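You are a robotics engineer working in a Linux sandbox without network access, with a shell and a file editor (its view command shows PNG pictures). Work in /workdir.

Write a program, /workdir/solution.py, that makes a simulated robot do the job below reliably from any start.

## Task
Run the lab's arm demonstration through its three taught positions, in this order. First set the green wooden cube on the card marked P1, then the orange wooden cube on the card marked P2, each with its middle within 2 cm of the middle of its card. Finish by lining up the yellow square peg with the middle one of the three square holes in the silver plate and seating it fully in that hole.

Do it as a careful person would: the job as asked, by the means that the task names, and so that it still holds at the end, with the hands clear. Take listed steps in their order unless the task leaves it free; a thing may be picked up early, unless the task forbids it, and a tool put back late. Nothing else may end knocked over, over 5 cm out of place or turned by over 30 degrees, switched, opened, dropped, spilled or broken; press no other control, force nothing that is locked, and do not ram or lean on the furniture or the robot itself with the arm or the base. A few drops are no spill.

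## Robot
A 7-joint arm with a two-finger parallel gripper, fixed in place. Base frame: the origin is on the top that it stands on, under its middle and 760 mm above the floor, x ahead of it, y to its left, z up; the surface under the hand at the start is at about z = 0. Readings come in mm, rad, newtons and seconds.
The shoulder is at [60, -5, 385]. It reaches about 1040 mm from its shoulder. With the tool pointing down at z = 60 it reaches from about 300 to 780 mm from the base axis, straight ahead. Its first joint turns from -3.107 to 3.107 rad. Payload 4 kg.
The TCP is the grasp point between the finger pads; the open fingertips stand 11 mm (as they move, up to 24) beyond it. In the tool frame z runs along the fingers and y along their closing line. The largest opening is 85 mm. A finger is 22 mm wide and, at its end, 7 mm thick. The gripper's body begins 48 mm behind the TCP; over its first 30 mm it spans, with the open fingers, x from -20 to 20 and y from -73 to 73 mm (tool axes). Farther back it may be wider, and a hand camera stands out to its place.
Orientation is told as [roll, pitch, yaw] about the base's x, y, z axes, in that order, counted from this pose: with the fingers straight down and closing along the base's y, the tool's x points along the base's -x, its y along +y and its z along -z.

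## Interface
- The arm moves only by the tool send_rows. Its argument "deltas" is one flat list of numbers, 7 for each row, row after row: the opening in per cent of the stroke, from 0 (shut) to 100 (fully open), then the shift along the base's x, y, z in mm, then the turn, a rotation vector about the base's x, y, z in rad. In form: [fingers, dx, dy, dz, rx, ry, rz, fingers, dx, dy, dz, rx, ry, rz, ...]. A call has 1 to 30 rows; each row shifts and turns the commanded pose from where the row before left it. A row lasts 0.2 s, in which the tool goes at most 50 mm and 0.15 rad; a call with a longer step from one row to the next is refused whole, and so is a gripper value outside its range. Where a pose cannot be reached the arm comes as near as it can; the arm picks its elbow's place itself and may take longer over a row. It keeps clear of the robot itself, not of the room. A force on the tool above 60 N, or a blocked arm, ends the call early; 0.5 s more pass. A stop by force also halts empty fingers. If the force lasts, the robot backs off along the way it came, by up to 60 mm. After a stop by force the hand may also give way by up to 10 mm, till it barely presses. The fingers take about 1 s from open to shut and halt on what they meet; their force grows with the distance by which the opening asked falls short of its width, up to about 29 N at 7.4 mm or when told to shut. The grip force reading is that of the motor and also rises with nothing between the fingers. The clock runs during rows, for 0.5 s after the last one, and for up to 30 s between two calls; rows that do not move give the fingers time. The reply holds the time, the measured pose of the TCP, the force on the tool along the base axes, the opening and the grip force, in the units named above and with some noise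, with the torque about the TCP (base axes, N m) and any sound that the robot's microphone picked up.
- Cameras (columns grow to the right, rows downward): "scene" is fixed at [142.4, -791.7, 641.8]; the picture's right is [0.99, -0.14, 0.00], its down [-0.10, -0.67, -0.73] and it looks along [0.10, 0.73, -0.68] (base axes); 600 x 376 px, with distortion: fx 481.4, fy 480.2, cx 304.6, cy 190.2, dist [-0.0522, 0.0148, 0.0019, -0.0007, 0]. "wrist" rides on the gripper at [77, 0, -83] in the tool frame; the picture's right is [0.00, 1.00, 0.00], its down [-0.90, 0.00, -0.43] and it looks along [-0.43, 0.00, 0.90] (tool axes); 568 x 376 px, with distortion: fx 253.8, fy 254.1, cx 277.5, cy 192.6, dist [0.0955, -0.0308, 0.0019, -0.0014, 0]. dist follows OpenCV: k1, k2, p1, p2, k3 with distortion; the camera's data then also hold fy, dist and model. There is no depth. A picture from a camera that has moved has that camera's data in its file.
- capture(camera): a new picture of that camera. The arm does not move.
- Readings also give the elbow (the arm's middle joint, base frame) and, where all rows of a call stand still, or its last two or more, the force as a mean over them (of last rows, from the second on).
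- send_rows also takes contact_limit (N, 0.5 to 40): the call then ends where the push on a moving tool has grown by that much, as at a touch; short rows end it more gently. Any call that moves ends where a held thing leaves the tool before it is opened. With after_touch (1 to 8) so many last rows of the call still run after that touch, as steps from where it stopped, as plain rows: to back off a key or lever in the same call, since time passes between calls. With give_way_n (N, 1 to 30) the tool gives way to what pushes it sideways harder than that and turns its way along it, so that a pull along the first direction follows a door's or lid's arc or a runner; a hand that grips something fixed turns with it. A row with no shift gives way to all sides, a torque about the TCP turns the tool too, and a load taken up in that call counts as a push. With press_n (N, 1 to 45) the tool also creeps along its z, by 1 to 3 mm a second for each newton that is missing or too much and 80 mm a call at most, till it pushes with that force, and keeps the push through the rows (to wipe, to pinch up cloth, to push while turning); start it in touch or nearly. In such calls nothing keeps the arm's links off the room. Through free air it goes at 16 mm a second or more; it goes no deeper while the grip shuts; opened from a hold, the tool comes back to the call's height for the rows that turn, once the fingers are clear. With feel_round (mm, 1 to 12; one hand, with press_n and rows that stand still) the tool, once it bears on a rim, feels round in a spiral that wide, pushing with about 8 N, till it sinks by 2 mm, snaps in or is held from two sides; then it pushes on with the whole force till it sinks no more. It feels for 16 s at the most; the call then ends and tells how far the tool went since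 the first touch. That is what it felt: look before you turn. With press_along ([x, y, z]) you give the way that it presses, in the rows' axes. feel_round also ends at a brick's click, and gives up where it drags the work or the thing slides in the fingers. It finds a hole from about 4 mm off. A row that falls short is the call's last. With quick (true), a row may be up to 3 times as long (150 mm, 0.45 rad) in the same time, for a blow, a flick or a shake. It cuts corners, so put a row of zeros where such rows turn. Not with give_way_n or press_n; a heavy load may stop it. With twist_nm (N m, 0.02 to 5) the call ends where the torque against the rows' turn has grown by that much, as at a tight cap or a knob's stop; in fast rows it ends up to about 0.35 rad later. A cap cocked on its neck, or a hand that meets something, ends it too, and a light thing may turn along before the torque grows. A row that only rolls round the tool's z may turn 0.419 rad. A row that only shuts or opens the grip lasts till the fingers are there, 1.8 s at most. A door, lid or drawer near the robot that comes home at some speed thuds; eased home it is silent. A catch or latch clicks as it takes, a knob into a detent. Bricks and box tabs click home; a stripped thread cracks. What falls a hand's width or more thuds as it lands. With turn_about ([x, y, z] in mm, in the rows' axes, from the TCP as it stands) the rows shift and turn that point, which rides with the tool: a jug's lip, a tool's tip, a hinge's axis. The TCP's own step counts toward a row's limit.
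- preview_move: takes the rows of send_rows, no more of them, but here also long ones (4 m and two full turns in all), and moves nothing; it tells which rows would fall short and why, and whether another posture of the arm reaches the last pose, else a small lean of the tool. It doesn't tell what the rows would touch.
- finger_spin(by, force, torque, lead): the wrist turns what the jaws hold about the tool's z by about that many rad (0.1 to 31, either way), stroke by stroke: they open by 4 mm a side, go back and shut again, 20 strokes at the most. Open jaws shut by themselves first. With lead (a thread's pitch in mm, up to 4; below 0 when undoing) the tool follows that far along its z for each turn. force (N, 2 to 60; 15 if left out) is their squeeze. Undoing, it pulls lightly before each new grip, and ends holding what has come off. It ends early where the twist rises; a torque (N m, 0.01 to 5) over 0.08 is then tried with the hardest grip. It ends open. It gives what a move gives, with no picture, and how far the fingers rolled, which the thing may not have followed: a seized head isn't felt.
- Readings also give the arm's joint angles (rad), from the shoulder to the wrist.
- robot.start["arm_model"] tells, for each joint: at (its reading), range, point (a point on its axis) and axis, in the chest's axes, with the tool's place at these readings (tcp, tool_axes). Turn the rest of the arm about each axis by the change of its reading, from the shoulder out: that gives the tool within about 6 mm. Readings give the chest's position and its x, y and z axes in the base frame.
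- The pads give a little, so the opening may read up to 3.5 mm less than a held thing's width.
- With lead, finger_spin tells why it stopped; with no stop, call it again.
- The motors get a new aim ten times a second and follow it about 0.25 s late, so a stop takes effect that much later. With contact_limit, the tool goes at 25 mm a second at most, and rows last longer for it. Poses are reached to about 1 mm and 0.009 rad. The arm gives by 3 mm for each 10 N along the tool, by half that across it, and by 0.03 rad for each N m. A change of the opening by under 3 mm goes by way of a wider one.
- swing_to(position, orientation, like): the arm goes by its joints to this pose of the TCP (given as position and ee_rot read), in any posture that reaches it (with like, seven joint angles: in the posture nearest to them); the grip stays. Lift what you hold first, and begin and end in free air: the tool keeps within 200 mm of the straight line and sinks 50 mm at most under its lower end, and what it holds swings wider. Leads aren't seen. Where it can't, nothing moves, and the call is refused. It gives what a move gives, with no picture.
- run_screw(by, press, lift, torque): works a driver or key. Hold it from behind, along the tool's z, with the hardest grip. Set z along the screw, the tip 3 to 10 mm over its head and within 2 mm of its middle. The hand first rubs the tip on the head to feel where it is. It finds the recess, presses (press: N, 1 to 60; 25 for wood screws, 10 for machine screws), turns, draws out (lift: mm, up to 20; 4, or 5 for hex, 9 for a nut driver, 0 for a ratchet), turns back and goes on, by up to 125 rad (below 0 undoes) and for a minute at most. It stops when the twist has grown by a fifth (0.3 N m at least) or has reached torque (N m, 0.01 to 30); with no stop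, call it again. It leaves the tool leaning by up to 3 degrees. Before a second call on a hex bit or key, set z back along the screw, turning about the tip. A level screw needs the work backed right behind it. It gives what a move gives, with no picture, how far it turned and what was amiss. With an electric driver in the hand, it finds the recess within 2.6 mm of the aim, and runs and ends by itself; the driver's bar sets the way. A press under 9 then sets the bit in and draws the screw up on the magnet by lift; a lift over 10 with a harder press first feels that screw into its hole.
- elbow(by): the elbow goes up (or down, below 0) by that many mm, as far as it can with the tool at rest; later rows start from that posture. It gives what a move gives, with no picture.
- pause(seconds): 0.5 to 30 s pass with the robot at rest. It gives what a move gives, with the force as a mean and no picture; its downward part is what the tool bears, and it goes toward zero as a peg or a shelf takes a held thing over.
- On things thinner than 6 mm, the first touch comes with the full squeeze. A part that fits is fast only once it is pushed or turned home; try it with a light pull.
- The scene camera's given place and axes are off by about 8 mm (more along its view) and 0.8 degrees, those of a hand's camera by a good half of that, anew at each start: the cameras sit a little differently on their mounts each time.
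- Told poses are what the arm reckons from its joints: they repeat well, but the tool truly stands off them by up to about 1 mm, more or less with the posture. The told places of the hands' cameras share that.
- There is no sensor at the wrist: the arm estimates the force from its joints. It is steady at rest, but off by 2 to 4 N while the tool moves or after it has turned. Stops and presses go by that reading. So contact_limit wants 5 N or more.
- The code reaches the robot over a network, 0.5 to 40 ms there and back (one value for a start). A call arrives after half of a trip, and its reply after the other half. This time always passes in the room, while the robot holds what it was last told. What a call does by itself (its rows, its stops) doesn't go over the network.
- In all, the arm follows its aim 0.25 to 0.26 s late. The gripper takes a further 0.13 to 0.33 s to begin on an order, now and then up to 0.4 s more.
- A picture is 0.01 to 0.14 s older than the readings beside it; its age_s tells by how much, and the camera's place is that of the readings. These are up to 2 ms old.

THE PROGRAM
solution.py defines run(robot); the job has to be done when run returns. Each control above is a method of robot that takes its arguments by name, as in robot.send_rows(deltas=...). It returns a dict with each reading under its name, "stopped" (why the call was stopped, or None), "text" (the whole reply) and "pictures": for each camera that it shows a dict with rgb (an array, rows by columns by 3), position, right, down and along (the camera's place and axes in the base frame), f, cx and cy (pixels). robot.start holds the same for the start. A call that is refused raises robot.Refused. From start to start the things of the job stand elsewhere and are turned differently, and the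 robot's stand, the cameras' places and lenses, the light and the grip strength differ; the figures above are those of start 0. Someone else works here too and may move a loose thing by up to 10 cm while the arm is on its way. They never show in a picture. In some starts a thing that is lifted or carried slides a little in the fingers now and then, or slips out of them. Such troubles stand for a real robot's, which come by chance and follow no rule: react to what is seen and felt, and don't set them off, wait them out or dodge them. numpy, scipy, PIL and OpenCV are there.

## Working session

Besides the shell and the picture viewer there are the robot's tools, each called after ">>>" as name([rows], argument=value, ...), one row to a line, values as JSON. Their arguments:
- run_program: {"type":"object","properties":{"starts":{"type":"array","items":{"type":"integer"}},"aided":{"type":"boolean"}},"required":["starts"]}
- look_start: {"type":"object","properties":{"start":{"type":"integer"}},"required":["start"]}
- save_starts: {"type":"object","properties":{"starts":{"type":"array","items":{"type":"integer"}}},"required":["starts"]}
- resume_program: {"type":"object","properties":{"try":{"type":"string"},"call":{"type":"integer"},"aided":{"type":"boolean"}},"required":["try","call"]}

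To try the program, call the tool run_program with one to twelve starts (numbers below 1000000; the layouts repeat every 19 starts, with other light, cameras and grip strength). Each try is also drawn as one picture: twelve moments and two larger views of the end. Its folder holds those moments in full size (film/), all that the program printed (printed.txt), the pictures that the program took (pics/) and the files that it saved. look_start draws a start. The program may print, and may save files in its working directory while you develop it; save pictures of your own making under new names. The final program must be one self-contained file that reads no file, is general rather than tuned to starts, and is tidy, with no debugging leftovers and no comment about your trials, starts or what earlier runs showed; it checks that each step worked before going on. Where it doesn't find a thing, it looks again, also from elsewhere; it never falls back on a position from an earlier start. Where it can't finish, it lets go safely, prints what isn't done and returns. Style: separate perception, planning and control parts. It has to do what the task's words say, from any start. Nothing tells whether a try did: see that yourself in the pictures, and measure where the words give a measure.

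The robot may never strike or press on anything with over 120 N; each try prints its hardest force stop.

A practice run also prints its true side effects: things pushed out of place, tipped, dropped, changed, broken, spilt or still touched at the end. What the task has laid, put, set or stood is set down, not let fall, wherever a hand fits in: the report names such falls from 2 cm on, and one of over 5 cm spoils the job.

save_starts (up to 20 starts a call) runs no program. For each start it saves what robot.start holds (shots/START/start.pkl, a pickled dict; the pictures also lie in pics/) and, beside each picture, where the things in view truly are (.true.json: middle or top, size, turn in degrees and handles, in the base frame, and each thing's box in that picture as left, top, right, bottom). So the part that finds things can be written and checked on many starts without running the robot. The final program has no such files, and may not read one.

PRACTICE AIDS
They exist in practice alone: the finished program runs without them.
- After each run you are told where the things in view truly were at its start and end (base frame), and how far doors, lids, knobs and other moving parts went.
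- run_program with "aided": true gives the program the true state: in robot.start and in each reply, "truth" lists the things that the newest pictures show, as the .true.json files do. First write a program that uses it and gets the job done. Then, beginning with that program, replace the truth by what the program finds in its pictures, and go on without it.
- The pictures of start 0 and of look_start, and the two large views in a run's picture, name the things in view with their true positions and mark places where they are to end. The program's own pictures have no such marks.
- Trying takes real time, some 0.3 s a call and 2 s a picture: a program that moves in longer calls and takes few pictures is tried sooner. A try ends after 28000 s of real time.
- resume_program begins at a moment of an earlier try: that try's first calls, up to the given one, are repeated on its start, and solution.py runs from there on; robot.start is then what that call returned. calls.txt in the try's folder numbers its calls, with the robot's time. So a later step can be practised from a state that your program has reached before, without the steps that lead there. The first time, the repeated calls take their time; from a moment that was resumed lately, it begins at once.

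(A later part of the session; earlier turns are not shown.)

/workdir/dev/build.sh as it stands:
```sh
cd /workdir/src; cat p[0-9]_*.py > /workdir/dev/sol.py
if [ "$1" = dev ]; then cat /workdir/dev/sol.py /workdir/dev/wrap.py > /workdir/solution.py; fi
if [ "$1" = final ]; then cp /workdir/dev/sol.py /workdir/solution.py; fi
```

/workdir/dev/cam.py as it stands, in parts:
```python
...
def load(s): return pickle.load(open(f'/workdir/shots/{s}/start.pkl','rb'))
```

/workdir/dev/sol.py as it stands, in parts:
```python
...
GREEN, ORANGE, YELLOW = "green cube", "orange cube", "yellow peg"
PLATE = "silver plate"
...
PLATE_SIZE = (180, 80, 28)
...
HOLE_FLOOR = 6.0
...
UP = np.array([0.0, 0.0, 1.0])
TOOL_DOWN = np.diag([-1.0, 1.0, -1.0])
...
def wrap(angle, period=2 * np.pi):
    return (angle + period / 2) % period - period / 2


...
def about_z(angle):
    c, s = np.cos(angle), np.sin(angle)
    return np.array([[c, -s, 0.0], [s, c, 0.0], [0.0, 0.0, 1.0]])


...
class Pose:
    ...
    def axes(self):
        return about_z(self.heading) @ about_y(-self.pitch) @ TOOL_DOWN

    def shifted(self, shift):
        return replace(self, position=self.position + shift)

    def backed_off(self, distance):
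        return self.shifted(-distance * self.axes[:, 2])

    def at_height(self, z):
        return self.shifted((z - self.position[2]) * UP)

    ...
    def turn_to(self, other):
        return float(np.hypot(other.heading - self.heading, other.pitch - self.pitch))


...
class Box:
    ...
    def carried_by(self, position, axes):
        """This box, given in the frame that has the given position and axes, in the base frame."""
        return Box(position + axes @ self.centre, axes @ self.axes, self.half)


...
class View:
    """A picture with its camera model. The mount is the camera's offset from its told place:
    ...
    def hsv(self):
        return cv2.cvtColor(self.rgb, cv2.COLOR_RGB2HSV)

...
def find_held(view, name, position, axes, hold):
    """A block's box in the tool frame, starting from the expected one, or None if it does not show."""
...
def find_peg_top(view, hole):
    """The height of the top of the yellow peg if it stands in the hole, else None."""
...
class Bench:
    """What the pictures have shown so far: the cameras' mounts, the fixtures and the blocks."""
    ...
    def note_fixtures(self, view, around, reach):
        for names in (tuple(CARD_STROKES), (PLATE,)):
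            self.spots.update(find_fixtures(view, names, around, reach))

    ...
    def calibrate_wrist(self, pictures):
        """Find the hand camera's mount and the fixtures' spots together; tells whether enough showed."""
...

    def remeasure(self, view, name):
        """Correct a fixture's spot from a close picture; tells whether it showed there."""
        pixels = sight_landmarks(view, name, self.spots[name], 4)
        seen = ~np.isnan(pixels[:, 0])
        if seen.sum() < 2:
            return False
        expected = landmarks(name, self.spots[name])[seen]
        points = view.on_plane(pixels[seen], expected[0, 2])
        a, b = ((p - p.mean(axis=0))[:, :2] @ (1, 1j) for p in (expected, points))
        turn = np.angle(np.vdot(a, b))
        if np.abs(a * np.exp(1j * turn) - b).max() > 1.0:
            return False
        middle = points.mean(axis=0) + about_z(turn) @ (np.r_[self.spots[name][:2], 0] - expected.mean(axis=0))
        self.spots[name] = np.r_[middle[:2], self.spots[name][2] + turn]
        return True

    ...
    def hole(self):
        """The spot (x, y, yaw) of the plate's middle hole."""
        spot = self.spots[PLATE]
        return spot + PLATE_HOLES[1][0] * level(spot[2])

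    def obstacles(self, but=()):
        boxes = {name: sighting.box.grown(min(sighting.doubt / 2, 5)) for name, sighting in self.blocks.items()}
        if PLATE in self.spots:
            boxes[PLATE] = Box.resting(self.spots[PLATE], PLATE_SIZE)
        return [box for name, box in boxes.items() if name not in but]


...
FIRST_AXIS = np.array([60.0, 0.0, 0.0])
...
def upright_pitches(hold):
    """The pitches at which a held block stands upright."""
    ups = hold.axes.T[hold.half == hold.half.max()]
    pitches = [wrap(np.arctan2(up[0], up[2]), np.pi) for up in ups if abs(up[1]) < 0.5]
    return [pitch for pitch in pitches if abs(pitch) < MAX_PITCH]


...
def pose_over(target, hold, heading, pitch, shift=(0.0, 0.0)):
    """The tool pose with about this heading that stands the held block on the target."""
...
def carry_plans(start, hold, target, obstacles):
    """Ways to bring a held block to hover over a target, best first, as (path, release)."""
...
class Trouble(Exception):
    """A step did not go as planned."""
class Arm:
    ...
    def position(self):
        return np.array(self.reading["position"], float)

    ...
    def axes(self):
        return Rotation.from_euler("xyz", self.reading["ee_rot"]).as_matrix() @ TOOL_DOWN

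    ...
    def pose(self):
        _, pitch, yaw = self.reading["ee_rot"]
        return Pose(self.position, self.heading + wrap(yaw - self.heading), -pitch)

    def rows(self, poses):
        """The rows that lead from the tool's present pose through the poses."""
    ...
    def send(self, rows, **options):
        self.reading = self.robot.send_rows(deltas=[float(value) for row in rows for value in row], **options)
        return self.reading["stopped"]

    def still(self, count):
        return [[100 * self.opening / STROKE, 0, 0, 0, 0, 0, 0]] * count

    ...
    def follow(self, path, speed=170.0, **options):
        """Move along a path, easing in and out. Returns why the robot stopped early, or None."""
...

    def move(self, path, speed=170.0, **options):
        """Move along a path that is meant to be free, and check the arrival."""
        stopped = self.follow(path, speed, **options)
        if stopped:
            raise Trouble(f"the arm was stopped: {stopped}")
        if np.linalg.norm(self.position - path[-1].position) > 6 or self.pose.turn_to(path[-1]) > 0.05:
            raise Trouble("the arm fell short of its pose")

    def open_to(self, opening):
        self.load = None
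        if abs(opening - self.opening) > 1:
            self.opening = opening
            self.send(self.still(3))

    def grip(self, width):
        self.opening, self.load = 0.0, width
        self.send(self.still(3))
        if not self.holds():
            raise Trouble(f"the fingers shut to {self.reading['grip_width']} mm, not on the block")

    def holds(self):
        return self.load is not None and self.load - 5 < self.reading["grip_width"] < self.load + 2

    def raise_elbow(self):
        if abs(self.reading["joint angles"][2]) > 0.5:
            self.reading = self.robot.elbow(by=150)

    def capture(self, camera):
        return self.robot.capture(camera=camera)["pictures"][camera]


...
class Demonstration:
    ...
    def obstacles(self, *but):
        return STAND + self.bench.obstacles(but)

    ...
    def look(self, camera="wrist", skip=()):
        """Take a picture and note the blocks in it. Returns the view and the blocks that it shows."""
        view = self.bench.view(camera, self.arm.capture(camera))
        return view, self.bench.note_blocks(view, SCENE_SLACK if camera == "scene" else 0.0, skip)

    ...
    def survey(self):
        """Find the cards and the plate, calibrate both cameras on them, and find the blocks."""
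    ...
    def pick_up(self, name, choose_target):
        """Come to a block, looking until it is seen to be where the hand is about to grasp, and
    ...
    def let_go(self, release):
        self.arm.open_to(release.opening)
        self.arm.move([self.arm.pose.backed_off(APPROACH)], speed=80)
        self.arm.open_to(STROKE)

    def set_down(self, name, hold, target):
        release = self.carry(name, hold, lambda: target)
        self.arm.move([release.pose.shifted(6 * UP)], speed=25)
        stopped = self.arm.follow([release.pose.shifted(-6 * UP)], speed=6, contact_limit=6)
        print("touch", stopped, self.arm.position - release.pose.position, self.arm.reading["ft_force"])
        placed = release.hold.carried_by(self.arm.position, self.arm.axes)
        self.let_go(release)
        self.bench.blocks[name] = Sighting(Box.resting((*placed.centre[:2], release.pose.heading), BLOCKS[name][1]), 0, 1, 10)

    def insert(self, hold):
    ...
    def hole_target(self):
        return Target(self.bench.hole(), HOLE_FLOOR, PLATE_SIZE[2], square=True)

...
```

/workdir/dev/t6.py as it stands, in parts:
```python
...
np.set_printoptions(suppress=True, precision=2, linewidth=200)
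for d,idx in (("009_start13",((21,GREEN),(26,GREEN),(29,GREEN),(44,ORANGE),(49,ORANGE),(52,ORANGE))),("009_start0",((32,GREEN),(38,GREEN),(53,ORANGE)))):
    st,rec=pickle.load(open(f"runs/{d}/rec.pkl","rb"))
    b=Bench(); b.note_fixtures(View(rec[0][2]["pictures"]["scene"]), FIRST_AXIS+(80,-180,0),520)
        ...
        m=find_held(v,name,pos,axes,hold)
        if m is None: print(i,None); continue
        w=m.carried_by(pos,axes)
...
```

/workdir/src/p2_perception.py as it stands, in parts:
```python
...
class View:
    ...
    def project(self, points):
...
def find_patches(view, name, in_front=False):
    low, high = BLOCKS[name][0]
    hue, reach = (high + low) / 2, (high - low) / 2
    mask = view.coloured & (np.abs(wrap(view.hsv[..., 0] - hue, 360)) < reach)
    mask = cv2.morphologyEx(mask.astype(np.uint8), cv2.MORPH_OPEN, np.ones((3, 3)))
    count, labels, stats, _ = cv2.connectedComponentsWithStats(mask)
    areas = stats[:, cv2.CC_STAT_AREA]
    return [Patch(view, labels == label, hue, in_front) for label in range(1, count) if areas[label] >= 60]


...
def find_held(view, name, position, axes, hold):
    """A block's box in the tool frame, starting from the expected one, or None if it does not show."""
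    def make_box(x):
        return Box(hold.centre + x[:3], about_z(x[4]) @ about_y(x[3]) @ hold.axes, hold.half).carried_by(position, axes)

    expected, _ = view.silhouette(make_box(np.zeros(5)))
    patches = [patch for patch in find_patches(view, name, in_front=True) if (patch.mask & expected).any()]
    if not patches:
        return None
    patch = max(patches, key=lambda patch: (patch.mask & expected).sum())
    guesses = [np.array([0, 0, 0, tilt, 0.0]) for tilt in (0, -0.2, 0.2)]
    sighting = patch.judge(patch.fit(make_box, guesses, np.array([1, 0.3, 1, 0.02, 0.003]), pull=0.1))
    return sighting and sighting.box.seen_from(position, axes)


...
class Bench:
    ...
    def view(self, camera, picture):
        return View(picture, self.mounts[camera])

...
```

```bash
cd /workdir; cat >> dev/t6.py <<'E'
E
python3 - <<'E'
s=open('/workdir/dev/t6.py').read()
s=s.replace('''        if m is None:''','''        Z=4; im=cv2.resize(r["pictures"]["wrist"]["rgb"],None,fx=Z,fy=Z,interpolation=cv2.INTER_CUBIC)
        for p in find_patches(v,name,True):
            px=v.project(v.position+np.c_[p.outline,np.ones(len(p.outline))]@v.axes*100)
            for q,f in zip(px,p.free): cv2.circle(im,tuple(np.round((q+0.5)*Z-0.5).astype(int)),1,(255,255,0) if f else (255,0,0),-1)
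        ims.append(cv2.resize(im[160*Z:350*Z,200*Z:360*Z],None,fx=0.66,fy=0.66,interpolation=cv2.INTER_AREA))
        if m is None:''').replace("for d,idx in","ims=[]\nfor d,idx in")
s+='''cv2.imwrite("dev/held.png",np.vstack([np.hstack(ims[k:k+3]) for k in (3,6)])[...,::-1])\n'''
open('/workdir/dev/t6.py','w').write(s)
E
python3 dev/t6.py >/dev/null
```

```text
(no output)
```

View /workdir/dev/held.png

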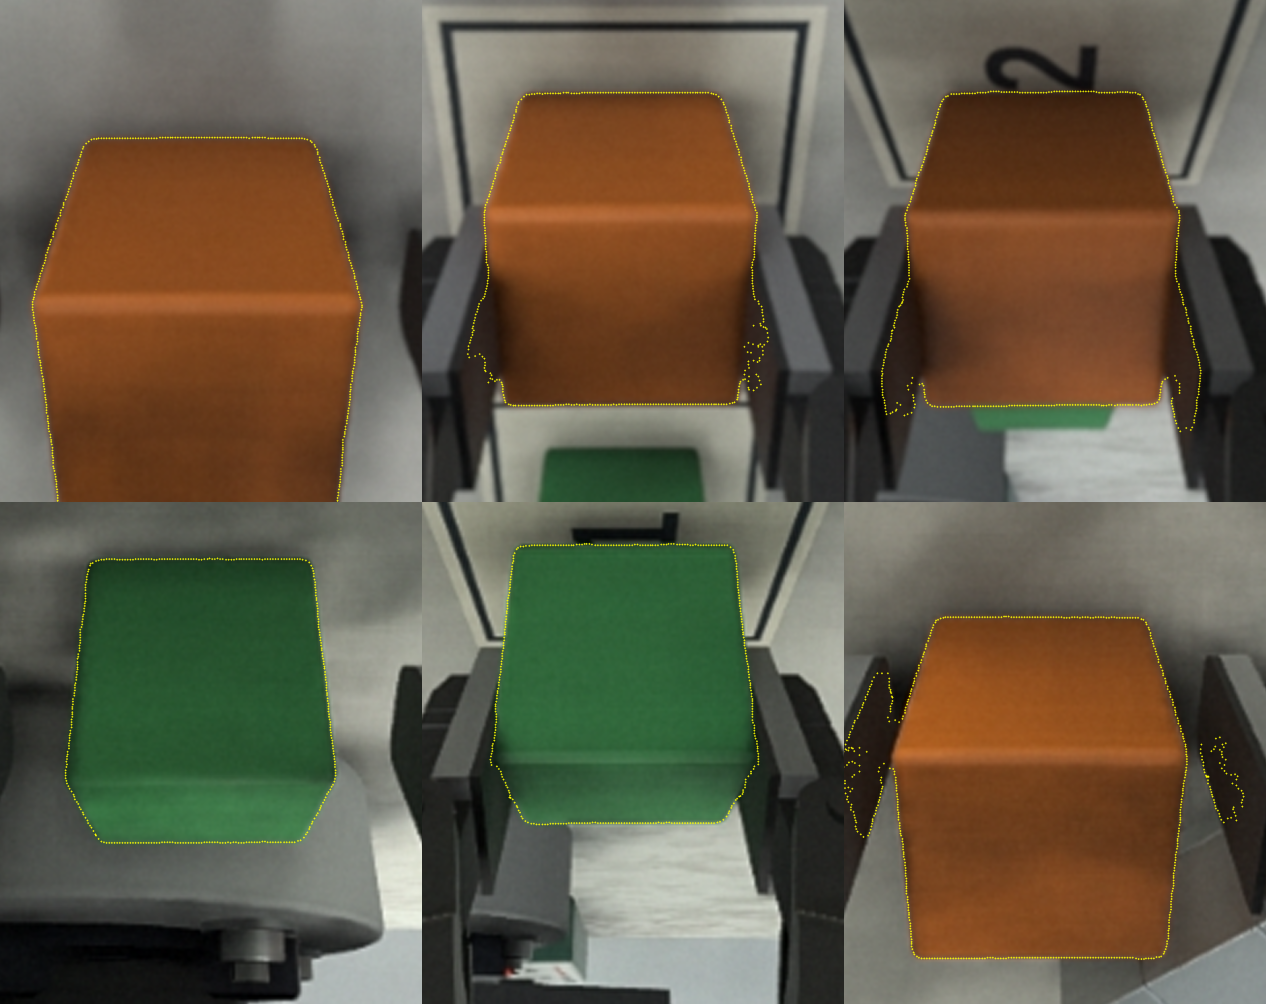

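```bash
cd /workdir; cat > dev/t7.py <<'E'
import pickle, sys, numpy as np, cv2
sys.path.insert(0,'dev')
from sol import *
np.set_printoptions(suppress=True, precision=2, linewidth=220)
for d,i,row in (("009_start13",52,285),("009_start13",52,210),("009_start13",49,290),("009_start0",53,270),("009_start0",38,265),("009_start0",32,220)):
    st,rec=pickle.load(open(f"runs/{d}/rec.pkl","rb"))
    v=View(rec[i-1][2]["pictures"]["wrist"])
    h=v.hsv[row,205:265:3]
    print(d,i,row); print(" sat",h[:,1]); print(" chr",h[:,1]*h[:,2]); print(" val",h[:,2])
E
python3 dev/t7.py
```

```text
009_start13 52 285
 sat [0.04 0.04 0.04 0.04 0.2  0.42 0.48 0.54 0.71 0.54 0.53 0.55 0.58 0.6  0.61 0.63 0.62 0.62 0.62 0.62]
 chr [0.02 0.02 0.02 0.01 0.04 0.11 0.12 0.13 0.16 0.17 0.21 0.25 0.29 0.34 0.36 0.38 0.4  0.41 0.43 0.44]
 val [0.45 0.45 0.44 0.28 0.18 0.26 0.26 0.24 0.23 0.32 0.39 0.45 0.5  0.56 0.59 0.6  0.64 0.66 0.69 0.71]
009_start13 52 210
 sat [0.03 0.05 0.08 0.04 0.03 0.09 0.09 0.1  0.11 0.21 0.66 0.73 0.73 0.73 0.73 0.73 0.74 0.72 0.73 0.73]
 chr [0.02 0.04 0.06 0.02 0.01 0.07 0.08 0.07 0.08 0.16 0.32 0.35 0.36 0.36 0.35 0.36 0.36 0.35 0.35 0.35]
 val [0.69 0.74 0.85 0.54 0.42 0.82 0.81 0.77 0.76 0.73 0.49 0.47 0.49 0.5  0.48 0.49 0.48 0.48 0.48 0.48]
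009_start13 49 290
 sat [0.06 0.06 0.05 0.02 0.18 0.31 0.33 0.38 0.68 0.74 0.73 0.73 0.73 0.73 0.73 0.73 0.74 0.75 0.75 0.74]
 chr [0.03 0.03 0.02 0.   0.04 0.07 0.07 0.08 0.14 0.2  0.25 0.28 0.3  0.32 0.34 0.35 0.36 0.37 0.37 0.37]
 val [0.52 0.52 0.48 0.21 0.22 0.23 0.22 0.21 0.2  0.27 0.34 0.39 0.41 0.44 0.46 0.48 0.48 0.49 0.49 0.5 ]
009_start0 53 270
 sat [0.32 0.44 0.47 0.08 0.03 0.53 0.72 0.71 0.73 0.73 0.73 0.75 0.75 0.74 0.75 0.74 0.74 0.74 0.74 0.74]
 chr [0.07 0.09 0.09 0.03 0.02 0.29 0.48 0.49 0.49 0.49 0.49 0.5  0.5  0.5  0.5  0.5  0.5  0.49 0.5  0.5 ]
 val [0.22 0.2  0.19 0.4  0.57 0.55 0.66 0.68 0.68 0.67 0.66 0.66 0.67 0.68 0.67 0.68 0.67 0.67 0.67 0.67]
009_start0 38 265
 sat [0.02 0.01 0.02 0.03 0.02 0.09 0.25 0.25 0.25 0.36 0.41 0.42 0.42 0.44 0.43 0.44 0.44 0.42 0.42 0.44]
 chr [0.   0.   0.   0.01 0.01 0.01 0.05 0.06 0.06 0.12 0.15 0.17 0.18 0.21 0.21 0.22 0.22 0.22 0.21 0.22]
 val [0.26 0.21 0.24 0.28 0.28 0.12 0.2  0.24 0.24 0.32 0.38 0.41 0.44 0.48 0.49 0.49 0.49 0.51 0.5  0.51]
009_start0 32 220
 sat [0.02 0.02 0.02 0.03 0.02 0.02 0.01 0.02 0.32 0.51 0.54 0.53 0.53 0.55 0.55 0.54 0.54 0.53 0.53 0.51]
 chr [0.01 0.01 0.01 0.01 0.01 0.01 0.01 0.01 0.12 0.24 0.27 0.28 0.28 0.28 0.28 0.27 0.28 0.27 0.27 0.27]
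 val [0.48 0.48 0.5  0.49 0.48 0.48 0.47 0.47 0.37 0.48 0.5  0.52 0.52 0.51 0.51 0.51 0.51 0.51 0.51 0.52]
```

```bash
cd /workdir; python3 - <<'E'
p='src/p2_perception.py'; s=open(p).read()
s=s.replace('''    mask = cv2.morphologyEx(mask.astype(np.uint8), cv2.MORPH_OPEN, np.ones((3, 3)))
''','''    if mask.any():
        # Colour that a block casts on the pads is both paler and dimmer than its own.
        saturation, chroma = view.hsv[..., 1], view.hsv[..., 1] * view.hsv[..., 2]
        mask &= (saturation > 0.8 * np.median(saturation[mask])) | (chroma > 0.4 * np.median(chroma[mask]))
    mask = cv2.morphologyEx(mask.astype(np.uint8), cv2.MORPH_OPEN, np.ones((3, 3)))
''')
s=s.replace('''    guesses = [np.array([0, 0, 0, tilt, 0.0]) for tilt in (0, -0.2, 0.2)]
''','''    guesses = [np.array([0, 0, slide, tilt, 0.0]) for slide in (0, 16) for tilt in (0, -0.25, 0.25, -0.55, 0.55)]
''')
s=s.replace('np.array([1, 0.3, 1, 0.02, 0.003]), pull=0.1))','np.array([1, 1, 1, 0.02, 0.01]), pull=0.05))')
open(p,'w').write(s)
E
sh dev/build.sh; time python3 dev/t6.py
```

```text
True [ 1.6  -5.39  6.87  0.01  0.   -0.  ]
21 tool [ 4.29  0.86 18.6 ] world [  50.05 -175.99   20.58] true [50.0, -176.0, 20.0] 0 tilt 1.1
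26 tool [ 4.36 -0.38 18.43] world [  73.04 -265.23   33.06] true [73.0, -265.0, 32.0] 0 tilt 1.7
29 tool [ 4.72 -0.33 19.19] world [  76.77 -260.86   31.46] true [77.0, -261.0, 31.0] 16 tilt 16.5
44 tool [0.16 0.4  5.13] world [ 219.83 -249.9    20.57] true [221.0, -250.0, 20.0] 0 tilt 0.7
49 tool [-0.24  0.31 24.01] world [ 144.66 -335.1    19.59] true [146.0, -336.0, 20.0] 0 tilt 1.9
52 tool [-0.03  0.22 23.57] world [ 140.22 -331.75   27.43] true [141.0, -332.0, 27.0] 29 tilt 29.6
True [ 0.78  3.81 -0.24  0.01 -0.   -0.  ]
32 tool [ 0.64  0.45 15.91] world [152.47  32.01  20.28] true [151.0, 32.0, 20.0] 0 tilt 0.6
38 tool [ 1.35 -0.11 19.64] world [  74.55 -264.92   28.94] true [74.0, -265.0, 29.0] 1 tilt 0.8
53 tool [-3.95 -0.69  4.49] world [ 303.31 -323.23   20.79] true [302.0, -323.0, 20.0] 0 tilt 1.4
real	0m13.830s
user	0m13.893s
sys	0m0.176s
```

```bash
cd /workdir; python3 - <<'E'
p='src/p4_control.py'; s=open(p).read()
old=s[s.index("    def move(self"):s.index("    def raise_elbow")]
new='''    def move(self, path, speed=170.0, **options):
        """Move along a path that is meant to be free, and check the arrival."""
        for way in (path, path[-1:]):
            stopped = self.follow(way, speed, **options)
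            if stopped:
                raise Trouble(f"the arm was stopped: {stopped}")
            miss = np.linalg.norm(self.position - path[-1].position) + 100 * self.pose.turn_to(path[-1])
            if miss < 6:
                return
            if miss > 25:
                break
        raise Trouble("the arm fell short of its pose")

    def open_to(self, opening):
        self.load = None
        if abs(opening - self.opening) > 1:
            self.opening = opening
            self.send(self.still(3))

    def grip(self, width):
        self.opening, self.load = 0.0, width
        self.send(self.still(3))
        if not self.holds():
            raise Trouble(f"the fingers shut to {self.reading['grip_width']} mm, not on the block")

    def holds(self):
        return self.load is not None and self.load - 5 < self.reading["grip_width"] < self.load + 2

'''
s=s.replace(old,new)
open(p,'w').write(s)
E
cat > dev/exp1.py <<'E'

def run(robot):
    d = Demonstration(robot); arm = d.arm
    d.survey()
    for _ in range(3):
        try:
            hold, target = d.pick_up(YELLOW, lambda: [d.hole_target()]); break
        except Trouble as e:
            print("trouble", e); arm.open_to(max(arm.opening, 50)); arm.move([arm.pose.backed_off(70)]); d.look(); d.look("scene")
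    def show(tag, hold):
        view = d.bench.view("wrist", arm.capture("wrist"))
        m = find_held(view, YELLOW, arm.position, arm.axes, hold)
        print(tag, "hold", hold.centre.round(2), m and ((m.centre - hold.centre).round(2), np.degrees(Rotation.from_matrix(m.axes @ hold.axes.T).as_rotvec()).round(2)))
        return m or hold, view
    m, _ = show("gripped", hold)
    arm.move([arm.pose.shifted(25 * UP)], speed=60); m, _ = show("lift25", hold)
    arm.move([arm.pose.shifted(25 * UP)], speed=60); m, _ = show("lift50", hold)
    hold = m
    path, release = carry_plans(arm.pose, hold, d.hole_target(), d.obstacles(YELLOW))[0]
    arm.move(path[:-1], speed=120)
    m, view = show("over", hold); hold = m
    b = d.bench.hole(); print("remeasure", d.bench.remeasure(view, PLATE), ((d.bench.hole() - b) * (1, 1, 57.3)).round(2), d.bench.hole() * (1, 1, 57.3))
    depth = PLATE_SIZE[2] - HOLE_FLOOR
    def seat_now():
        return pose_over(d.hole_target(), hold, arm.pose.heading, min(upright_pitches(hold), key=lambda p: abs(p - arm.pose.pitch)))
    def err():
        box = hold.carried_by(arm.position, arm.axes); k = hold.half.argmax(); ax = box.axes[:, k] * np.sign(box.axes[2, k])
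        foot = box.centre - ax * 37.5
        return (foot - np.r_[d.bench.hole()[:2], 28]).round(2), np.degrees(ax[:2]).round(2), np.degrees(wrap(arm.pose.heading - seat_now().heading)).round(2)
    arm.move([seat_now().shifted((depth + 4) * UP)], speed=25); print("err", err())
    m, view = show("low", hold); hold = m
    b = d.bench.hole(); print("remeasure", d.bench.remeasure(view, PLATE), ((d.bench.hole() - b) * (1, 1, 57.3)).round(2))
    for k in range(4):
        arm.send(arm.rows([seat_now().shifted((depth + 3) * UP)]) + arm.still(1)); print("err", err())
    seat = seat_now()
    stopped = arm.follow([arm.pose.at_height(seat.position[2] - 3)], speed=8, contact_limit=7)
    print("down", bool(stopped), err(), arm.reading["ft_force"])
    arm.send(arm.still(5), press_n=12, feel_round=3, press_along=[0, 0, -1])
    print("feel", err(), arm.reading["text"].replace("\n", " | ")[-400:])
    m, view = show("in", hold)
    d.let_go(release)
    print("top", find_peg_top(d.look(skip=[YELLOW])[0], d.bench.hole()))
E
cat > dev/build.sh <<'E'
cd /workdir/src; cat p[0-9]_*.py > /workdir/dev/sol.py
if [ "$1" = dev ]; then cat /workdir/dev/sol.py $2 /workdir/dev/wrap.py > /workdir/solution.py; fi
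if [ "$1" = final ]; then cp /workdir/dev/sol.py /workdir/solution.py; fi
E
sh dev/build.sh dev /workdir/dev/exp1.py
```

```text
(no output)
```

>>> run_program(starts=[0,2,13,9], aided=true)

```text
start 0: the program ran to its end; ended at 60 s after 42 calls; force stops 0; side effects: none; picture: runs/010_start0/film.png
truly, at the start (base frame, mm): wooden cube middle [192.0, -57.0, 20.0], turned -145.0 degrees; first taught point top [74.0, -265.0, 0.0], turned -45.0 degrees; wooden cube middle [302.0, -323.0, 20.0], turned -85.0 degrees; second taught point top [145.0, -336.0, 0.0], turned -45.0 degrees; square peg middle [375.0, -355.0, 38.0], turned 116.0 degrees; medium square hole top [280.0, -421.0, 6.0], turned -45.0 degrees; square peg middle [494.0, -305.0, 38.0], turned -40.0 degrees; square peg middle [395.0, -206.0, 38.0], turned -54.0 degrees; cross screwdriver middle [678.0, -263.0, 15.0], turned -25.0 degrees; power supply case middle [726.0, -32.0, 105.0], turned -45.0 degrees; hex key middle [579.0, -341.0, 3.0], turned 35.0 degrees; teaching arm upper jaw middle [782.0, -145.0, 101.0], slid to 0.0 (shut 0.0, open 11.0); teaching arm wrist middle [842.0, -205.0, 149.0], turned to -0.0 degrees (shut -5.0, open 80.0); teaching arm lower jaw middle [803.0, -166.0, 69.0], slid to -0.0 (shut 0.0, open 11.0); console power switch middle [519.0, -548.0, 61.0], turned to 0.0 degrees (shut 0.0, open 90.0)
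truly, at the end (base frame, mm): wooden cube middle [192.0, -57.0, 20.0], turned -145.0 degrees; first taught point top [74.0, -265.0, 0.0], turned -45.0 degrees; wooden cube middle [302.0, -323.0, 20.0], turned -85.0 degrees; second taught point top [145.0, -336.0, 0.0], turned -45.0 degrees; square peg middle [280.0, -421.0, 44.0], turned 135.0 degrees; medium square hole top [280.0, -421.0, 6.0], turned -45.0 degrees; square peg middle [494.0, -305.0, 38.0], turned -40.0 degrees; console power switch middle [519.0, -548.0, 61.0], turned to 0.0 degrees (shut 0.0, open 90.0); hex key middle [579.0, -341.0, 3.0], turned 35.0 degrees; marker pen middle [354.0, -778.0, 9.0], turned -45.0 degrees; cross screwdriver middle [678.0, -263.0, 15.0], turned -25.0 degrees
truly, parts that move: teaching arm upper jaw slides from 0 (shut) to 11 (open) mm: 0 at the start, 0 to 0 on the way, 0 at the end; teaching arm wrist turns from -5 (shut) to 80 (open) degrees: -0 at the start, -0 to -0 on the way, -0 at the end; teaching arm lower jaw slides from 0 (shut) to 11 (open) mm: -0 at the start, -0 to -0 on the way, -0 at the end; console power switch turns from 0 (shut) to 90 (open) degrees: 0 at the start, 0 to 0 on the way, 0 at the end; servo button slides from 0 (shut) to 4 (open) mm: -0 at the start, -0 to -0 on the way, -0 at the end; joint selector turns from -68 (shut) to 68 (open) degrees: -67.5 at the start, -67.5 to -67.5 on the way, -67.5 at the end

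start 2: the program ran to its end; ended at 60 s after 42 calls; force stops 0; side effects: none; picture: runs/010_start2/film.png
truly, at the start (base frame, mm): wooden cube middle [168.0, -266.0, 20.0], turned -60.0 degrees; first taught point top [74.0, -265.0, 0.0], turned -45.0 degrees; wooden cube middle [297.0, -280.0, 20.0], turned 12.0 degrees; second taught point top [145.0, -336.0, 0.0], turned -45.0 degrees; square peg middle [392.0, -310.0, 38.0], turned -169.0 degrees; medium square hole top [280.0, -421.0, 6.0], turned -45.0 degrees; square peg middle [434.0, -167.0, 38.0], turned -54.0 degrees; square peg middle [533.0, -266.0, 38.0], turned -40.0 degrees; power supply case middle [726.0, -32.0, 105.0], turned -45.0 degrees; teaching arm upper jaw middle [782.0, -145.0, 101.0], slid to 0.0 (shut 0.0, open 11.0); cross screwdriver middle [717.0, -223.0, 15.0], turned -25.0 degrees; hex key middle [618.0, -301.0, 3.0], turned 35.0 degrees; teaching arm wrist middle [842.0, -205.0, 149.0], turned to -0.0 degrees (shut -5.0, open 80.0); teaching arm lower jaw middle [803.0, -166.0, 69.0], slid to -0.0 (shut 0.0, open 11.0); whiteboard middle [385.0, 301.0, 249.0], turned -45.0 degrees
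truly, at the end (base frame, mm): wooden cube middle [168.0, -266.0, 20.0], turned -60.0 degrees; first taught point top [74.0, -265.0, 0.0], turned -45.0 degrees; wooden cube middle [297.0, -280.0, 20.0], turned 12.0 degrees; second taught point top [145.0, -336.0, 0.0], turned -45.0 degrees; square peg middle [280.0, -421.0, 44.0], turned -135.0 degrees; medium square hole top [280.0, -421.0, 6.0], turned -45.0 degrees; servo button middle [465.0, -595.0, 54.0], slid to -0.0 (shut 0.0, open 4.0); console power switch middle [519.0, -548.0, 61.0], turned to 0.0 degrees (shut 0.0, open 90.0); upright button middle [501.0, -631.0, 54.0], slid to -0.0 (shut 0.0, open 4.0); square peg middle [533.0, -266.0, 38.0], turned -40.0 degrees; square peg middle [434.0, -167.0, 38.0], turned -54.0 degrees; joint selector middle [568.0, -603.0, 61.0], turned to -67.5 degrees (shut -68.0, open 68.0); run button middle [538.0, -668.0, 54.0], slid to -0.0 (shut 0.0, open 4.0); marker pen middle [354.0, -778.0, 9.0], turned -45.0 degrees; hex key middle [618.0, -301.0, 3.0], turned 35.0 degrees; park button middle [574.0, -704.0, 54.0], slid to -0.0 (shut 0.0, open 4.0)
truly, parts that move: teaching arm upper jaw slides from 0 (shut) to 11 (open) mm: 0 at the start, 0 to 0 on the way, 0 at the end; teaching arm wrist turns from -5 (shut) to 80 (open) degrees: -0 at the start, -0 to -0 on the way, -0 at the end; teaching arm lower jaw slides from 0 (shut) to 11 (open) mm: -0 at the start, -0 to -0 on the way, -0 at the end; servo button slides from 0 (shut) to 4 (open) mm: -0 at the start, -0 to -0 on the way, -0 at the end; console power switch turns from 0 (shut) to 90 (open) degrees: 0 at the start, 0 to 0 on the way, 0 at the end; upright button slides from 0 (shut) to 4 (open) mm: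 -0 at the start, -0 to -0 on the way, -0 at the end; joint selector turns from -68 (shut) to 68 (open) degrees: -67.5 at the start, -67.5 to -67.5 on the way, -67.5 at the end; run button slides from 0 (shut) to 4 (open) mm: -0 at the start, -0 to -0 on the way, -0 at the end

start 13: the program ran to its end; ended at 64 s after 42 calls; force stops 0; side effects: none; picture: runs/010_start13/film.png
truly, at the start (base frame, mm): wooden cube middle [50.0, -176.0, 20.0], turned -135.0 degrees; first taught point top [74.0, -265.0, 0.0], turned -45.0 degrees; wooden cube middle [221.0, -250.0, 20.0], turned -136.0 degrees; second taught point top [145.0, -336.0, 0.0], turned -45.0 degrees; square peg middle [395.0, -272.0, 38.0], turned -97.0 degrees; medium square hole top [280.0, -421.0, 6.0], turned -45.0 degrees; servo button middle [465.0, -595.0, 54.0], slid to -0.0 (shut 0.0, open 4.0); console power switch middle [519.0, -549.0, 61.0], turned to 0.0 degrees (shut 0.0, open 90.0); square peg middle [477.0, -322.0, 38.0], turned -40.0 degrees; square peg middle [378.0, -223.0, 38.0], turned -54.0 degrees; upright button middle [501.0, -632.0, 54.0], slid to -0.0 (shut 0.0, open 4.0); joint selector middle [568.0, -603.0, 61.0], turned to -67.5 degrees (shut -68.0, open 68.0); run button middle [537.0, -668.0, 54.0], slid to -0.0 (shut 0.0, open 4.0); hex key middle [561.0, -358.0, 3.0], turned 35.0 degrees; marker pen middle [354.0, -778.0, 9.0], turned -45.0 degrees; park button middle [574.0, -704.0, 54.0], slid to -0.0 (shut 0.0, open 4.0)
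truly, at the end (base frame, mm): wooden cube middle [50.0, -176.0, 20.0], turned -135.0 degrees; first taught point top [74.0, -265.0, 0.0], turned -45.0 degrees; wooden cube middle [221.0, -250.0, 20.0], turned -136.0 degrees; second taught point top [145.0, -336.0, 0.0], turned -45.0 degrees; square peg middle [280.0, -421.0, 44.0], turned -135.0 degrees; medium square hole top [280.0, -421.0, 6.0], turned -45.0 degrees; square peg middle [477.0, -322.0, 38.0], turned -40.0 degrees; square peg middle [378.0, -223.0, 38.0], turned -54.0 degrees; servo button middle [465.0, -595.0, 54.0], slid to -0.0 (shut 0.0, open 4.0); console power switch middle [519.0, -549.0, 61.0], turned to 0.0 degrees (shut 0.0, open 90.0); upright button middle [501.0, -632.0, 54.0], slid to -0.0 (shut 0.0, open 4.0); hex key middle [561.0, -358.0, 3.0], turned 35.0 degrees; joint selector middle [568.0, -603.0, 61.0], turned to -67.5 degrees (shut -68.0, open 68.0); run button middle [537.0, -668.0, 54.0], slid to -0.0 (shut 0.0, open 4.0); marker pen middle [354.0, -778.0, 9.0], turned -45.0 degrees; cross screwdriver middle [660.0, -280.0, 15.0], turned -25.0 degrees
truly, parts that move: servo button slides from 0 (shut) to 4 (open) mm: -0 at the start, -0 to -0 on the way, -0 at the end; console power switch turns from 0 (shut) to 90 (open) degrees: 0 at the start, 0 to 0 on the way, 0 at the end; upright button slides from 0 (shut) to 4 (open) mm: -0 at the start, -0 to -0 on the way, -0 at the end; joint selector turns from -68 (shut) to 68 (open) degrees: -67.5 at the start, -67.5 to -67.5 on the way, -67.5 at the end; run button slides from 0 (shut) to 4 (open) mm: -0 at the start, -0 to -0 on the way, -0 at the end; park button slides from 0 (shut) to 4 (open) mm: -0 at the start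, -0 to -0 on the way, -0 at the end; jog minus button slides from 0 (shut) to 4 (open) mm: -0 at the start, -0 to -0 on the way, -0 at the end; teaching arm upper jaw slides from 0 (shut) to 11 (open) mm: 0 at the start, 0 to 0 on the way, 0 at the end

start 9: the program ran to its end; ended at 65 s after 42 calls; force stops 0; side effects: none; picture: runs/010_start9/film.png
truly, at the start (base frame, mm): wooden cube middle [296.0, -284.0, 20.0], turned -127.0 degrees; first taught point top [74.0, -265.0, 0.0], turned -45.0 degrees; wooden cube middle [404.0, -336.0, 20.0], turned 125.0 degrees; second taught point top [145.0, -336.0, 0.0], turned -45.0 degrees; square peg middle [317.0, -336.0, 38.0], turned -54.0 degrees; medium square hole top [280.0, -421.0, 6.0], turned -45.0 degrees; square peg middle [389.0, -212.0, 38.0], turned -54.0 degrees; square peg middle [488.0, -311.0, 38.0], turned -40.0 degrees; servo button middle [465.0, -595.0, 54.0], slid to -0.0 (shut 0.0, open 4.0)
truly, at the end (base frame, mm): wooden cube middle [296.0, -284.0, 20.0], turned -127.0 degrees; first taught point top [74.0, -265.0, 0.0], turned -45.0 degrees; wooden cube middle [404.0, -336.0, 20.0], turned 125.0 degrees; second taught point top [145.0, -336.0, 0.0], turned -45.0 degrees; square peg middle [280.0, -421.0, 44.0], turned -135.0 degrees; medium square hole top [280.0, -421.0, 6.0], turned -45.0 degrees; square peg middle [389.0, -212.0, 38.0], turned -54.0 degrees; square peg middle [488.0, -311.0, 38.0], turned -40.0 degrees; servo button middle [465.0, -595.0, 54.0], slid to -0.0 (shut 0.0, open 4.0); console power switch middle [519.0, -548.0, 61.0], turned to 0.0 degrees (shut 0.0, open 90.0); upright button middle [501.0, -631.0, 54.0], slid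 to -0.0 (shut 0.0, open 4.0); hex key middle [573.0, -346.0, 3.0], turned 35.0 degrees; joint selector middle [568.0, -603.0, 61.0], turned to -67.5 degrees (shut -68.0, open 68.0); marker pen middle [354.0, -778.0, 9.0], turned -45.0 degrees; marker pen middle [297.0, -834.0, 9.0], turned -45.0 degrees
truly, parts that move: servo button slides from 0 (shut) to 4 (open) mm: -0 at the start, -0 to -0 on the way, -0 at the end; console power switch turns from 0 (shut) to 90 (open) degrees: 0 at the start, 0 to 0 on the way, 0 at the end; upright button slides from 0 (shut) to 4 (open) mm: -0 at the start, -0 to -0 on the way, -0 at the end; joint selector turns from -68 (shut) to 68 (open) degrees: -67.5 at the start, -67.5 to -67.5 on the way, -67.5 at the end
```

```bash
cd /workdir; for s in 0 2 13 9; do echo == $s; grep -v "  \. " runs/010_start$s/log.txt | sed 's/array//g; s/np.float64//g' | cut -c1-520 | tail -n +2; done
```

```text
== 0
[21 32s] shows 1.0 0.0
[23 34s] gripped hold [ 0.19 -0.   20.3 ] (([ 1.79,  1.08, -2.09]), ([-0.01, -1.42, -0.99]))
[25 36s]    truth [(' peg', (375.0, -354.0, 62.0), 116.0, 1)]
[25 36s] lift25 hold [ 0.19 -0.   20.3 ] (([ 1.49,  0.84, -2.41]), ([-0.01, -1.35, -0.77]))
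[27 37s]    truth [(' peg', (375.0, -355.0, 87.0), 116.0, 1)]
[27 37s] lift50 hold [ 0.19 -0.   20.3 ] (([ 1.7 ,  1.13, -2.36]), ([-0.01, -1.29, -0.95]))
[29 40s]    truth [(' peg', (279.0, -421.0, 95.0), 134.0, 1)]
[29 40s] over hold [ 1.88  1.13 17.94] (([-0.17, -0.09,  0.25]), ([-0.  ,  0.09,  0.12]))
[29 40s] remeasure True [ 0.16 -0.46  0.08] [ 280.76306436 -421.14365791  315.20599433]
[30 42s] err (([-0.05, -0.08,  4.47]), ([-0.34, -0.31]), (0.03))
[31 42s]    truth [(' peg', (278.0, -422.0, 68.0), 134.0, 2)]
[31 42s] low hold [ 1.72  1.04 18.19] (([-0.02,  0.17, -0.18]), ([-0.  ,  0.48,  0.03]))
[31 42s] remeasure True [ 0.   -0.26  0.02]
[32 44s] err (([0.16, 0.39, 3.21]), ([ 0.25, -0.05]), (-0.02))
[33 44s] err (([-1.04, -0.71,  2.81]), ([ 0.25, -0.05]), (-0.02))
[34 45s] err (([0.63, 0.01, 3.73]), ([-0.24,  0.04]), (-0.02))
[35 46s] err (([0.53, 0.21, 2.63]), ([-0.24,  0.04]), (-0.02))
[36 48s] down True (([0.16, 0.31, 2.61]), ([0.25, 0.03]), (-0.02)) [-0.4, 0.7, 0.2]
[37 55s] feel (([  1.14,   0.08, -19.4 ]), ([0.37, 0.4 ]), (0.56)) 21, 1.745, 0.627, 0.588, 1.351] | elbow: [123.8, -334.0, 632.9] | joints allow a turn about the tool's z of: [5.934, -2.094] | the tool went since the first touch: [0.9, -0.1, -22.0] | chest position: [0.0, -0.1, 384.9] | chest axes: [[1.0, 0.0, 0.0], [0.0, 1.0, 0.0], [0.0, 0.0, 1.0]] | stopped in row 5: it sank and bears again, or is held from two sides; the commanded pose is now the measured one
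[38 55s]    truth [(' peg', (280.0, -422.0, 44.0), 135.0, 1)]
[38 55s] in hold [ 1.7   1.21 18.01] (([-3.06, -0.21, -0.54]), ([ 0.01, -9.62,  0.15]))
[42 60s]    truth [(' peg', (280.0, -421.0, 44.0), 135.0, 0)]
[42 60s] top 82.02845468884094
[42 60s] cpu 11
== 2
[21 33s] shows 1.0 0.0
[23 35s] gripped hold [ 1.26 -0.   20.4 ] (([ 1.07,  0.06, -2.34]), ([-0.01, -1.86, -0.38]))
[25 36s]    truth [(' peg', (392.0, -310.0, 62.0), -169.0, 0)]
[25 36s] lift25 hold [ 1.26 -0.   20.4 ] (([ 1.28,  0.14, -1.83]), ([-0.01, -1.67, -0.37]))
[27 38s]    truth [(' peg', (393.0, -310.0, 88.0), -169.0, 0)]
[27 38s] lift50 hold [ 1.26 -0.   20.4 ] (([ 1.14,  0.13, -2.18]), ([-0.01, -1.51, -0.39]))
[29 42s]    truth [(' peg', (278.0, -422.0, 95.0), -135.0, 1)]
[29 42s] over hold [ 2.4   0.13 18.23] None
[29 42s] remeasure True [-0.15 -0.13  0.03] [ 279.42214341 -421.45255322  315.11130828]
[30 44s] err (([0.34, 0.48, 3.75]), ([0.  , 0.02]), (-0.2))
[31 44s]    truth [(' peg', (279.0, -422.0, 67.0), -135.0, 2)]
[31 44s] low hold [ 2.4   0.13 18.23] (([ 0.16, -0.37, -0.1 ]), ([ 0.  ,  0.2 , -0.01]))
[31 44s] remeasure True [-0.19 -0.   -0.02]
[32 45s] err (([-0.22, -0.41,  3.85]), ([-0.06, -0.04]), (0.34))
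[33 46s] err (([0.58, 0.75, 2.66]), ([-0.14, -0.12]), (-0.17))
[34 47s] err (([-0.02, -0.35,  3.36]), ([-0.14, -0.12]), (-0.17))
[35 48s] err (([0.14, 0.3 , 2.73]), ([0.18, 0.36]), (0.34))
[36 49s] down True (([0.34, 0.1 , 2.63]), ([0.18, 0.36]), (0.34)) [-0.7, -0.3, -0.9]
[37 54s] feel (([  0.95,   0.56, -19.7 ]), ([0.99, 0.61]), (0.34)) 93, 1.742, 0.447, 0.552, 1.501] | elbow: [148.9, -322.0, 641.1] | joints allow a turn about the tool's z of: [5.934, -2.094] | the tool went since the first touch: [1.4, 1.0, -22.1] | chest position: [-0.1, -0.2, 384.8] | chest axes: [[1.0, 0.0, 0.0], [0.0, 1.0, 0.0], [0.0, 0.0, 1.0]] | stopped in row 5: it sank and bears again, or is held from two sides; the commanded pose is now the measured one
[38 54s]    truth [(' peg', (280.0, -421.0, 44.0), -135.0, 0)]
[38 54s] in hold [ 2.55 -0.24 18.12] (([-3.39, -0.33, -1.17]), ([  0.02, -11.31,   0.24]))
[42 60s] top 80.99648331151421
[42 60s] cpu 10
== 13
[21 34s] shows 0.9991768794585696 0.0
[23 35s]    truth [(' peg', (395.0, -272.0, 38.0), -92.0, 0)]
[23 35s] gripped hold [-0.15 -0.   19.4 ] (([ 1.49,  1.24, -1.19]), ([-0.01, -2.13, -0.48]))
[25 37s]    truth [(' peg', (395.0, -272.0, 62.0), -92.0, 0)]
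[25 37s] lift25 hold [-0.15 -0.   19.4 ] (([ 1.77,  1.21, -1.28]), ([-0.02, -2.09, -1.22]))
[27 38s]    truth [(' peg', (396.0, -272.0, 85.0), -92.0, 0)]
[27 38s] lift50 hold [-0.15 -0.   19.4 ] (([1.67, 1.28, 0.75]), ([-0.02, -1.95, -0.98]))
[29 43s]    truth [(' peg', (280.0, -421.0, 95.0), -136.0, 2)]
[29 43s] over hold [ 1.52  1.28 20.15] None
[29 43s] remeasure True [-0.13  0.13  0.01] [ 279.33176664 -420.46253876  315.09617561]
[30 45s] err (([ 0.34, -0.85,  4.92]), ([0.11, 0.22]), (0.2))
[31 45s]    truth [(' peg', (281.0, -421.0, 68.0), -136.0, 2)]
[31 45s] low hold [ 1.52  1.28 20.15] None
[31 45s] remeasure True [ 0.17  0.05 -0.01]
[32 46s] err (([0.48, 0.48, 2.4 ]), ([-0.1 , -0.14]), (-0.08))
[33 47s] err (([0.48, 0.48, 3.3 ]), ([-0.1 , -0.14]), (-0.08))
[34 48s] err (([-1.17, -0.42,  2.82]), ([0.35, 0.06]), (-0.08))
[35 49s] err (([0.68, 0.48, 3.6 ]), ([-0.1 , -0.14]), (-0.08))
[36 50s] down True (([0.68, 0.38, 2.5 ]), ([-0.1 , -0.14]), (-0.08)) [-0.5, 0.2, 0.0]
[37 58s] feel (([ -0.63,   0.19, -19.79]), ([ 0.02, -0.59]), (0.84)) , 1.761, 0.166, 0.501, -1.431] | elbow: [197.9, -295.1, 651.0] | joints allow a turn about the tool's z of: [2.618, -5.236] | the tool went since the first touch: [-1.1, -0.6, -22.1] | chest position: [-0.1, 0.2, 384.7] | chest axes: [[1.0, 0.0, 0.0], [0.0, 1.0, 0.0], [0.0, 0.0, 1.0]] | stopped in row 5: it sank and bears again, or is held from two sides; the commanded pose is now the measured one
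[38 58s]    truth [(' peg', (280.0, -421.0, 44.0), -135.0, 1)]
[38 58s] in hold [ 1.52  1.28 20.15] None
[42 64s]    truth [(' peg', (280.0, -421.0, 44.0), -135.0, 0)]
[42 64s] top 80.67230039018509
[42 64s] cpu 12
== 9
[21 33s] shows 1.0 0.0
[23 35s]    truth [(' peg', (319.0, -335.0, 38.0), -54.0, 0)]
[23 35s] gripped hold [ 0.2  0.  20.4] (([ 1.61, -0.68, -1.61]), ([ 0.  , -2.14,  0.06]))
[25 37s]    truth [(' peg', (318.0, -336.0, 62.0), -54.0, 0)]
[25 37s] lift25 hold [ 0.2  0.  20.4] (([ 1.69, -0.62, -1.38]), ([ 0.01, -1.85,  0.37]))
[27 39s]    truth [(' peg', (318.0, -335.0, 87.0), -54.0, 0)]
[27 39s] lift50 hold [ 0.2  0.  20.4] (([ 1.76, -1.22, -1.36]), ([ 0.01, -1.84,  0.39]))
[29 44s]    truth [(' peg', (281.0, -418.0, 96.0), -135.0, 2)]
[29 44s] over hold [ 1.97 -1.22 19.04] None
[29 44s] remeasure True [ 0.04 -0.05 -0.01] [ 280.00797843 -420.09158542  314.98362532]
[30 46s] err (([-0.02, -0.15,  3.63]), ([ 0.19, -0.12]), (-0.03))
[31 46s]    truth [(' peg', (281.0, -419.0, 67.0), -135.0, 2)]
[31 46s] low hold [ 1.97 -1.22 19.04] None
[31 46s] remeasure True [-0.16  0.2  -0.04]
[32 47s] err (([ 0.3 , -0.73,  3.24]), ([-0.38,  0.37]), (0.01))
[33 48s] err (([-0.43,  0.61,  2.73]), ([ 0.15, -0.08]), (-0.05))
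[34 49s] err (([-0.13, -0.49,  3.33]), ([ 0.15, -0.08]), (-0.05))
[35 50s] err (([ 0.06, -0.31,  2.92]), ([-0.34, -0.16]), (0.01))
[36 52s] down True (([-0.04,  0.29,  2.22]), ([-0.34, -0.16]), (0.01)) [0.9, 2.0, -1.1]
[37 59s] feel (([  0.5 ,  -2.04, -11.11]), ([-1.31,  2.51]), (-0.34)) , 1.838, 0.183, 0.405, -1.452] | elbow: [196.9, -284.0, 663.8] | joints allow a turn about the tool's z of: [2.793, -5.411] | the tool went since the first touch: [-0.6, 0.2, -13.2] | chest position: [-0.1, -0.0, 384.9] | chest axes: [[1.0, 0.0, 0.0], [0.0, 1.0, 0.0], [0.0, 0.0, 1.0]] | stopped in row 5: it sank and bears again, or is held from two sides; the commanded pose is now the measured one
[38 59s]    truth [(' peg', (280.0, -419.0, 53.0), -135.0, 4)]
[38 59s] in hold [ 1.97 -1.22 19.04] None
[42 65s]    truth [(' peg', (280.0, -421.0, 44.0), -135.0, 0)]
[42 65s] top 80.64550806742113
[42 65s] cpu 12
```

```bash
cd /workdir; cat > dev/t6.py <<'E'
import pickle, sys, numpy as np, cv2
sys.path.insert(0,'dev')
from sol import *
np.set_printoptions(suppress=True, precision=2, linewidth=200)
import os
def bench_of(d):
    st,rec=pickle.load(open(f"runs/{d}/rec.pkl","rb"))
    if os.path.exists(f"runs/{d}/b.pkl"): return rec,pickle.load(open(f"runs/{d}/b.pkl","rb"))
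    b=Bench(); b.note_fixtures(View(rec[0][2]["pictures"]["scene"]), FIRST_AXIS+(80,-180,0),520)
    pics=[rec[i-1][2]["pictures"]["wrist"] for i in (4,7,10,13)]
    mid=(b.spots[PLATE]+b.spots["P1"])/2
    for p in pics: b.note_fixtures(View(p),mid,190)
    b.calibrate_wrist(pics); pickle.dump(b,open(f"runs/{d}/b.pkl","wb"))
    return rec,b
def state(rec,i):
    last=[x[2] for x in rec[:i] if x[0]=="send_rows"][-1]
    return np.array(last["position"]),Rotation.from_euler("xyz",last["ee_rot"]).as_matrix()@TOOL_DOWN
if __name__=="__main__":
  ims=[]
  for d in ("010_start0","010_start2","010_start13","010_start9"):
    rec,b=bench_of(d)
    pos,axes=state(rec,23)
    hold=Box(np.array([0,0,pos[2]-37.5]),axes.T@about_z(np.arctan2(axes[1,1],axes[0,1])),np.array([15,15,37.5]))
    for i in (21,23,25,27,29,31):
        r=rec[i-1][2]; pos,axes=state(rec,i)
        v=b.view("wrist",r["pictures"]["wrist"])
        m=find_held(v,YELLOW,pos,axes,hold)
        print(d,i,m and ((m.centre - hold.centre).round(2), np.degrees(Rotation.from_matrix(m.axes @ hold.axes.T).as_rotvec()).round(2)))
        Z=4; im=cv2.resize(r["pictures"]["wrist"]["rgb"],None,fx=Z,fy=Z,interpolation=cv2.INTER_CUBIC)
        for p in find_patches(v,YELLOW,True):
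            px=v.project(v.position+np.c_[p.outline,np.ones(len(p.outline))]@v.axes*100)
            for q,f in zip(px,p.free): cv2.circle(im,tuple(np.round((q+0.5)*Z-0.5).astype(int)),1,(0,255,255) if f else (255,0,0),-1)
        if i in (23,31): ims.append(cv2.resize(im[150*Z:376*Z,215*Z:345*Z],None,fx=0.62,fy=0.62,interpolation=cv2.INTER_AREA))
  cv2.imwrite("dev/held.png",np.vstack([np.hstack(ims[k::2]) for k in (0,1)])[...,::-1])
E
python3 dev/t6.py
```

```text
010_start0 21 (array([ 1.59,  0.18, -2.31]), array([-0.  , -1.33, -0.24]))
010_start0 23 (array([ 1.95,  0.82, -2.3 ]), array([-0.01, -1.51, -0.5 ]))
010_start0 25 (array([ 1.64,  0.58, -2.59]), array([-0.  , -1.4 , -0.29]))
010_start0 27 (array([ 1.84,  0.87, -2.54]), array([-0.01, -1.35, -0.47]))
010_start0 29 (array([ 1.71,  0.79, -2.31]), array([-0.  , -1.28, -0.38]))
010_start0 31 (array([ 1.7 ,  0.95, -2.49]), array([-0.  , -0.76, -0.34]))
010_start2 21 (array([ 2.22, -0.76, -2.12]), array([-0.01, -1.27, -0.49]))
010_start2 23 (array([ 2.33,  0.05, -2.44]), array([-0.01, -1.86, -0.38]))
010_start2 25 (array([ 2.54,  0.14, -1.93]), array([-0.01, -1.67, -0.37]))
010_start2 27 (array([ 2.4 ,  0.13, -2.27]), array([-0.01, -1.51, -0.39]))
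010_start2 29 None
010_start2 31 (array([ 2.55, -0.24, -2.38]), array([-0. , -1.3, -0.4]))
010_start13 21 (array([ 1.14,  0.7 , -2.39]), array([ 0.06, -1.34,  5.29]))
010_start13 23 (array([ 1.35,  1.3 , -1.89]), array([-0.01, -2.07, -0.61]))
010_start13 25 (array([ 1.62,  1.27, -1.98]), array([-0.02, -2.03, -1.31]))
010_start13 27 (array([1.54, 1.33, 0.04]), array([-0.02, -1.9 , -1.09]))
010_start13 29 None
010_start13 31 None
010_start9 21 (array([ 2.07,  1.2 , -2.24]), array([-0.01, -1.51, -0.48]))
010_start9 23 (array([ 1.81, -0.57, -1.94]), array([-0.  , -1.96, -0.16]))
010_start9 25 (array([ 1.91, -0.51, -1.71]), array([ 0.  , -1.66,  0.17]))
010_start9 27 (array([ 1.98, -1.1 , -1.69]), array([ 0.  , -1.65,  0.19]))
010_start9 29 None
010_start9 31 None
```

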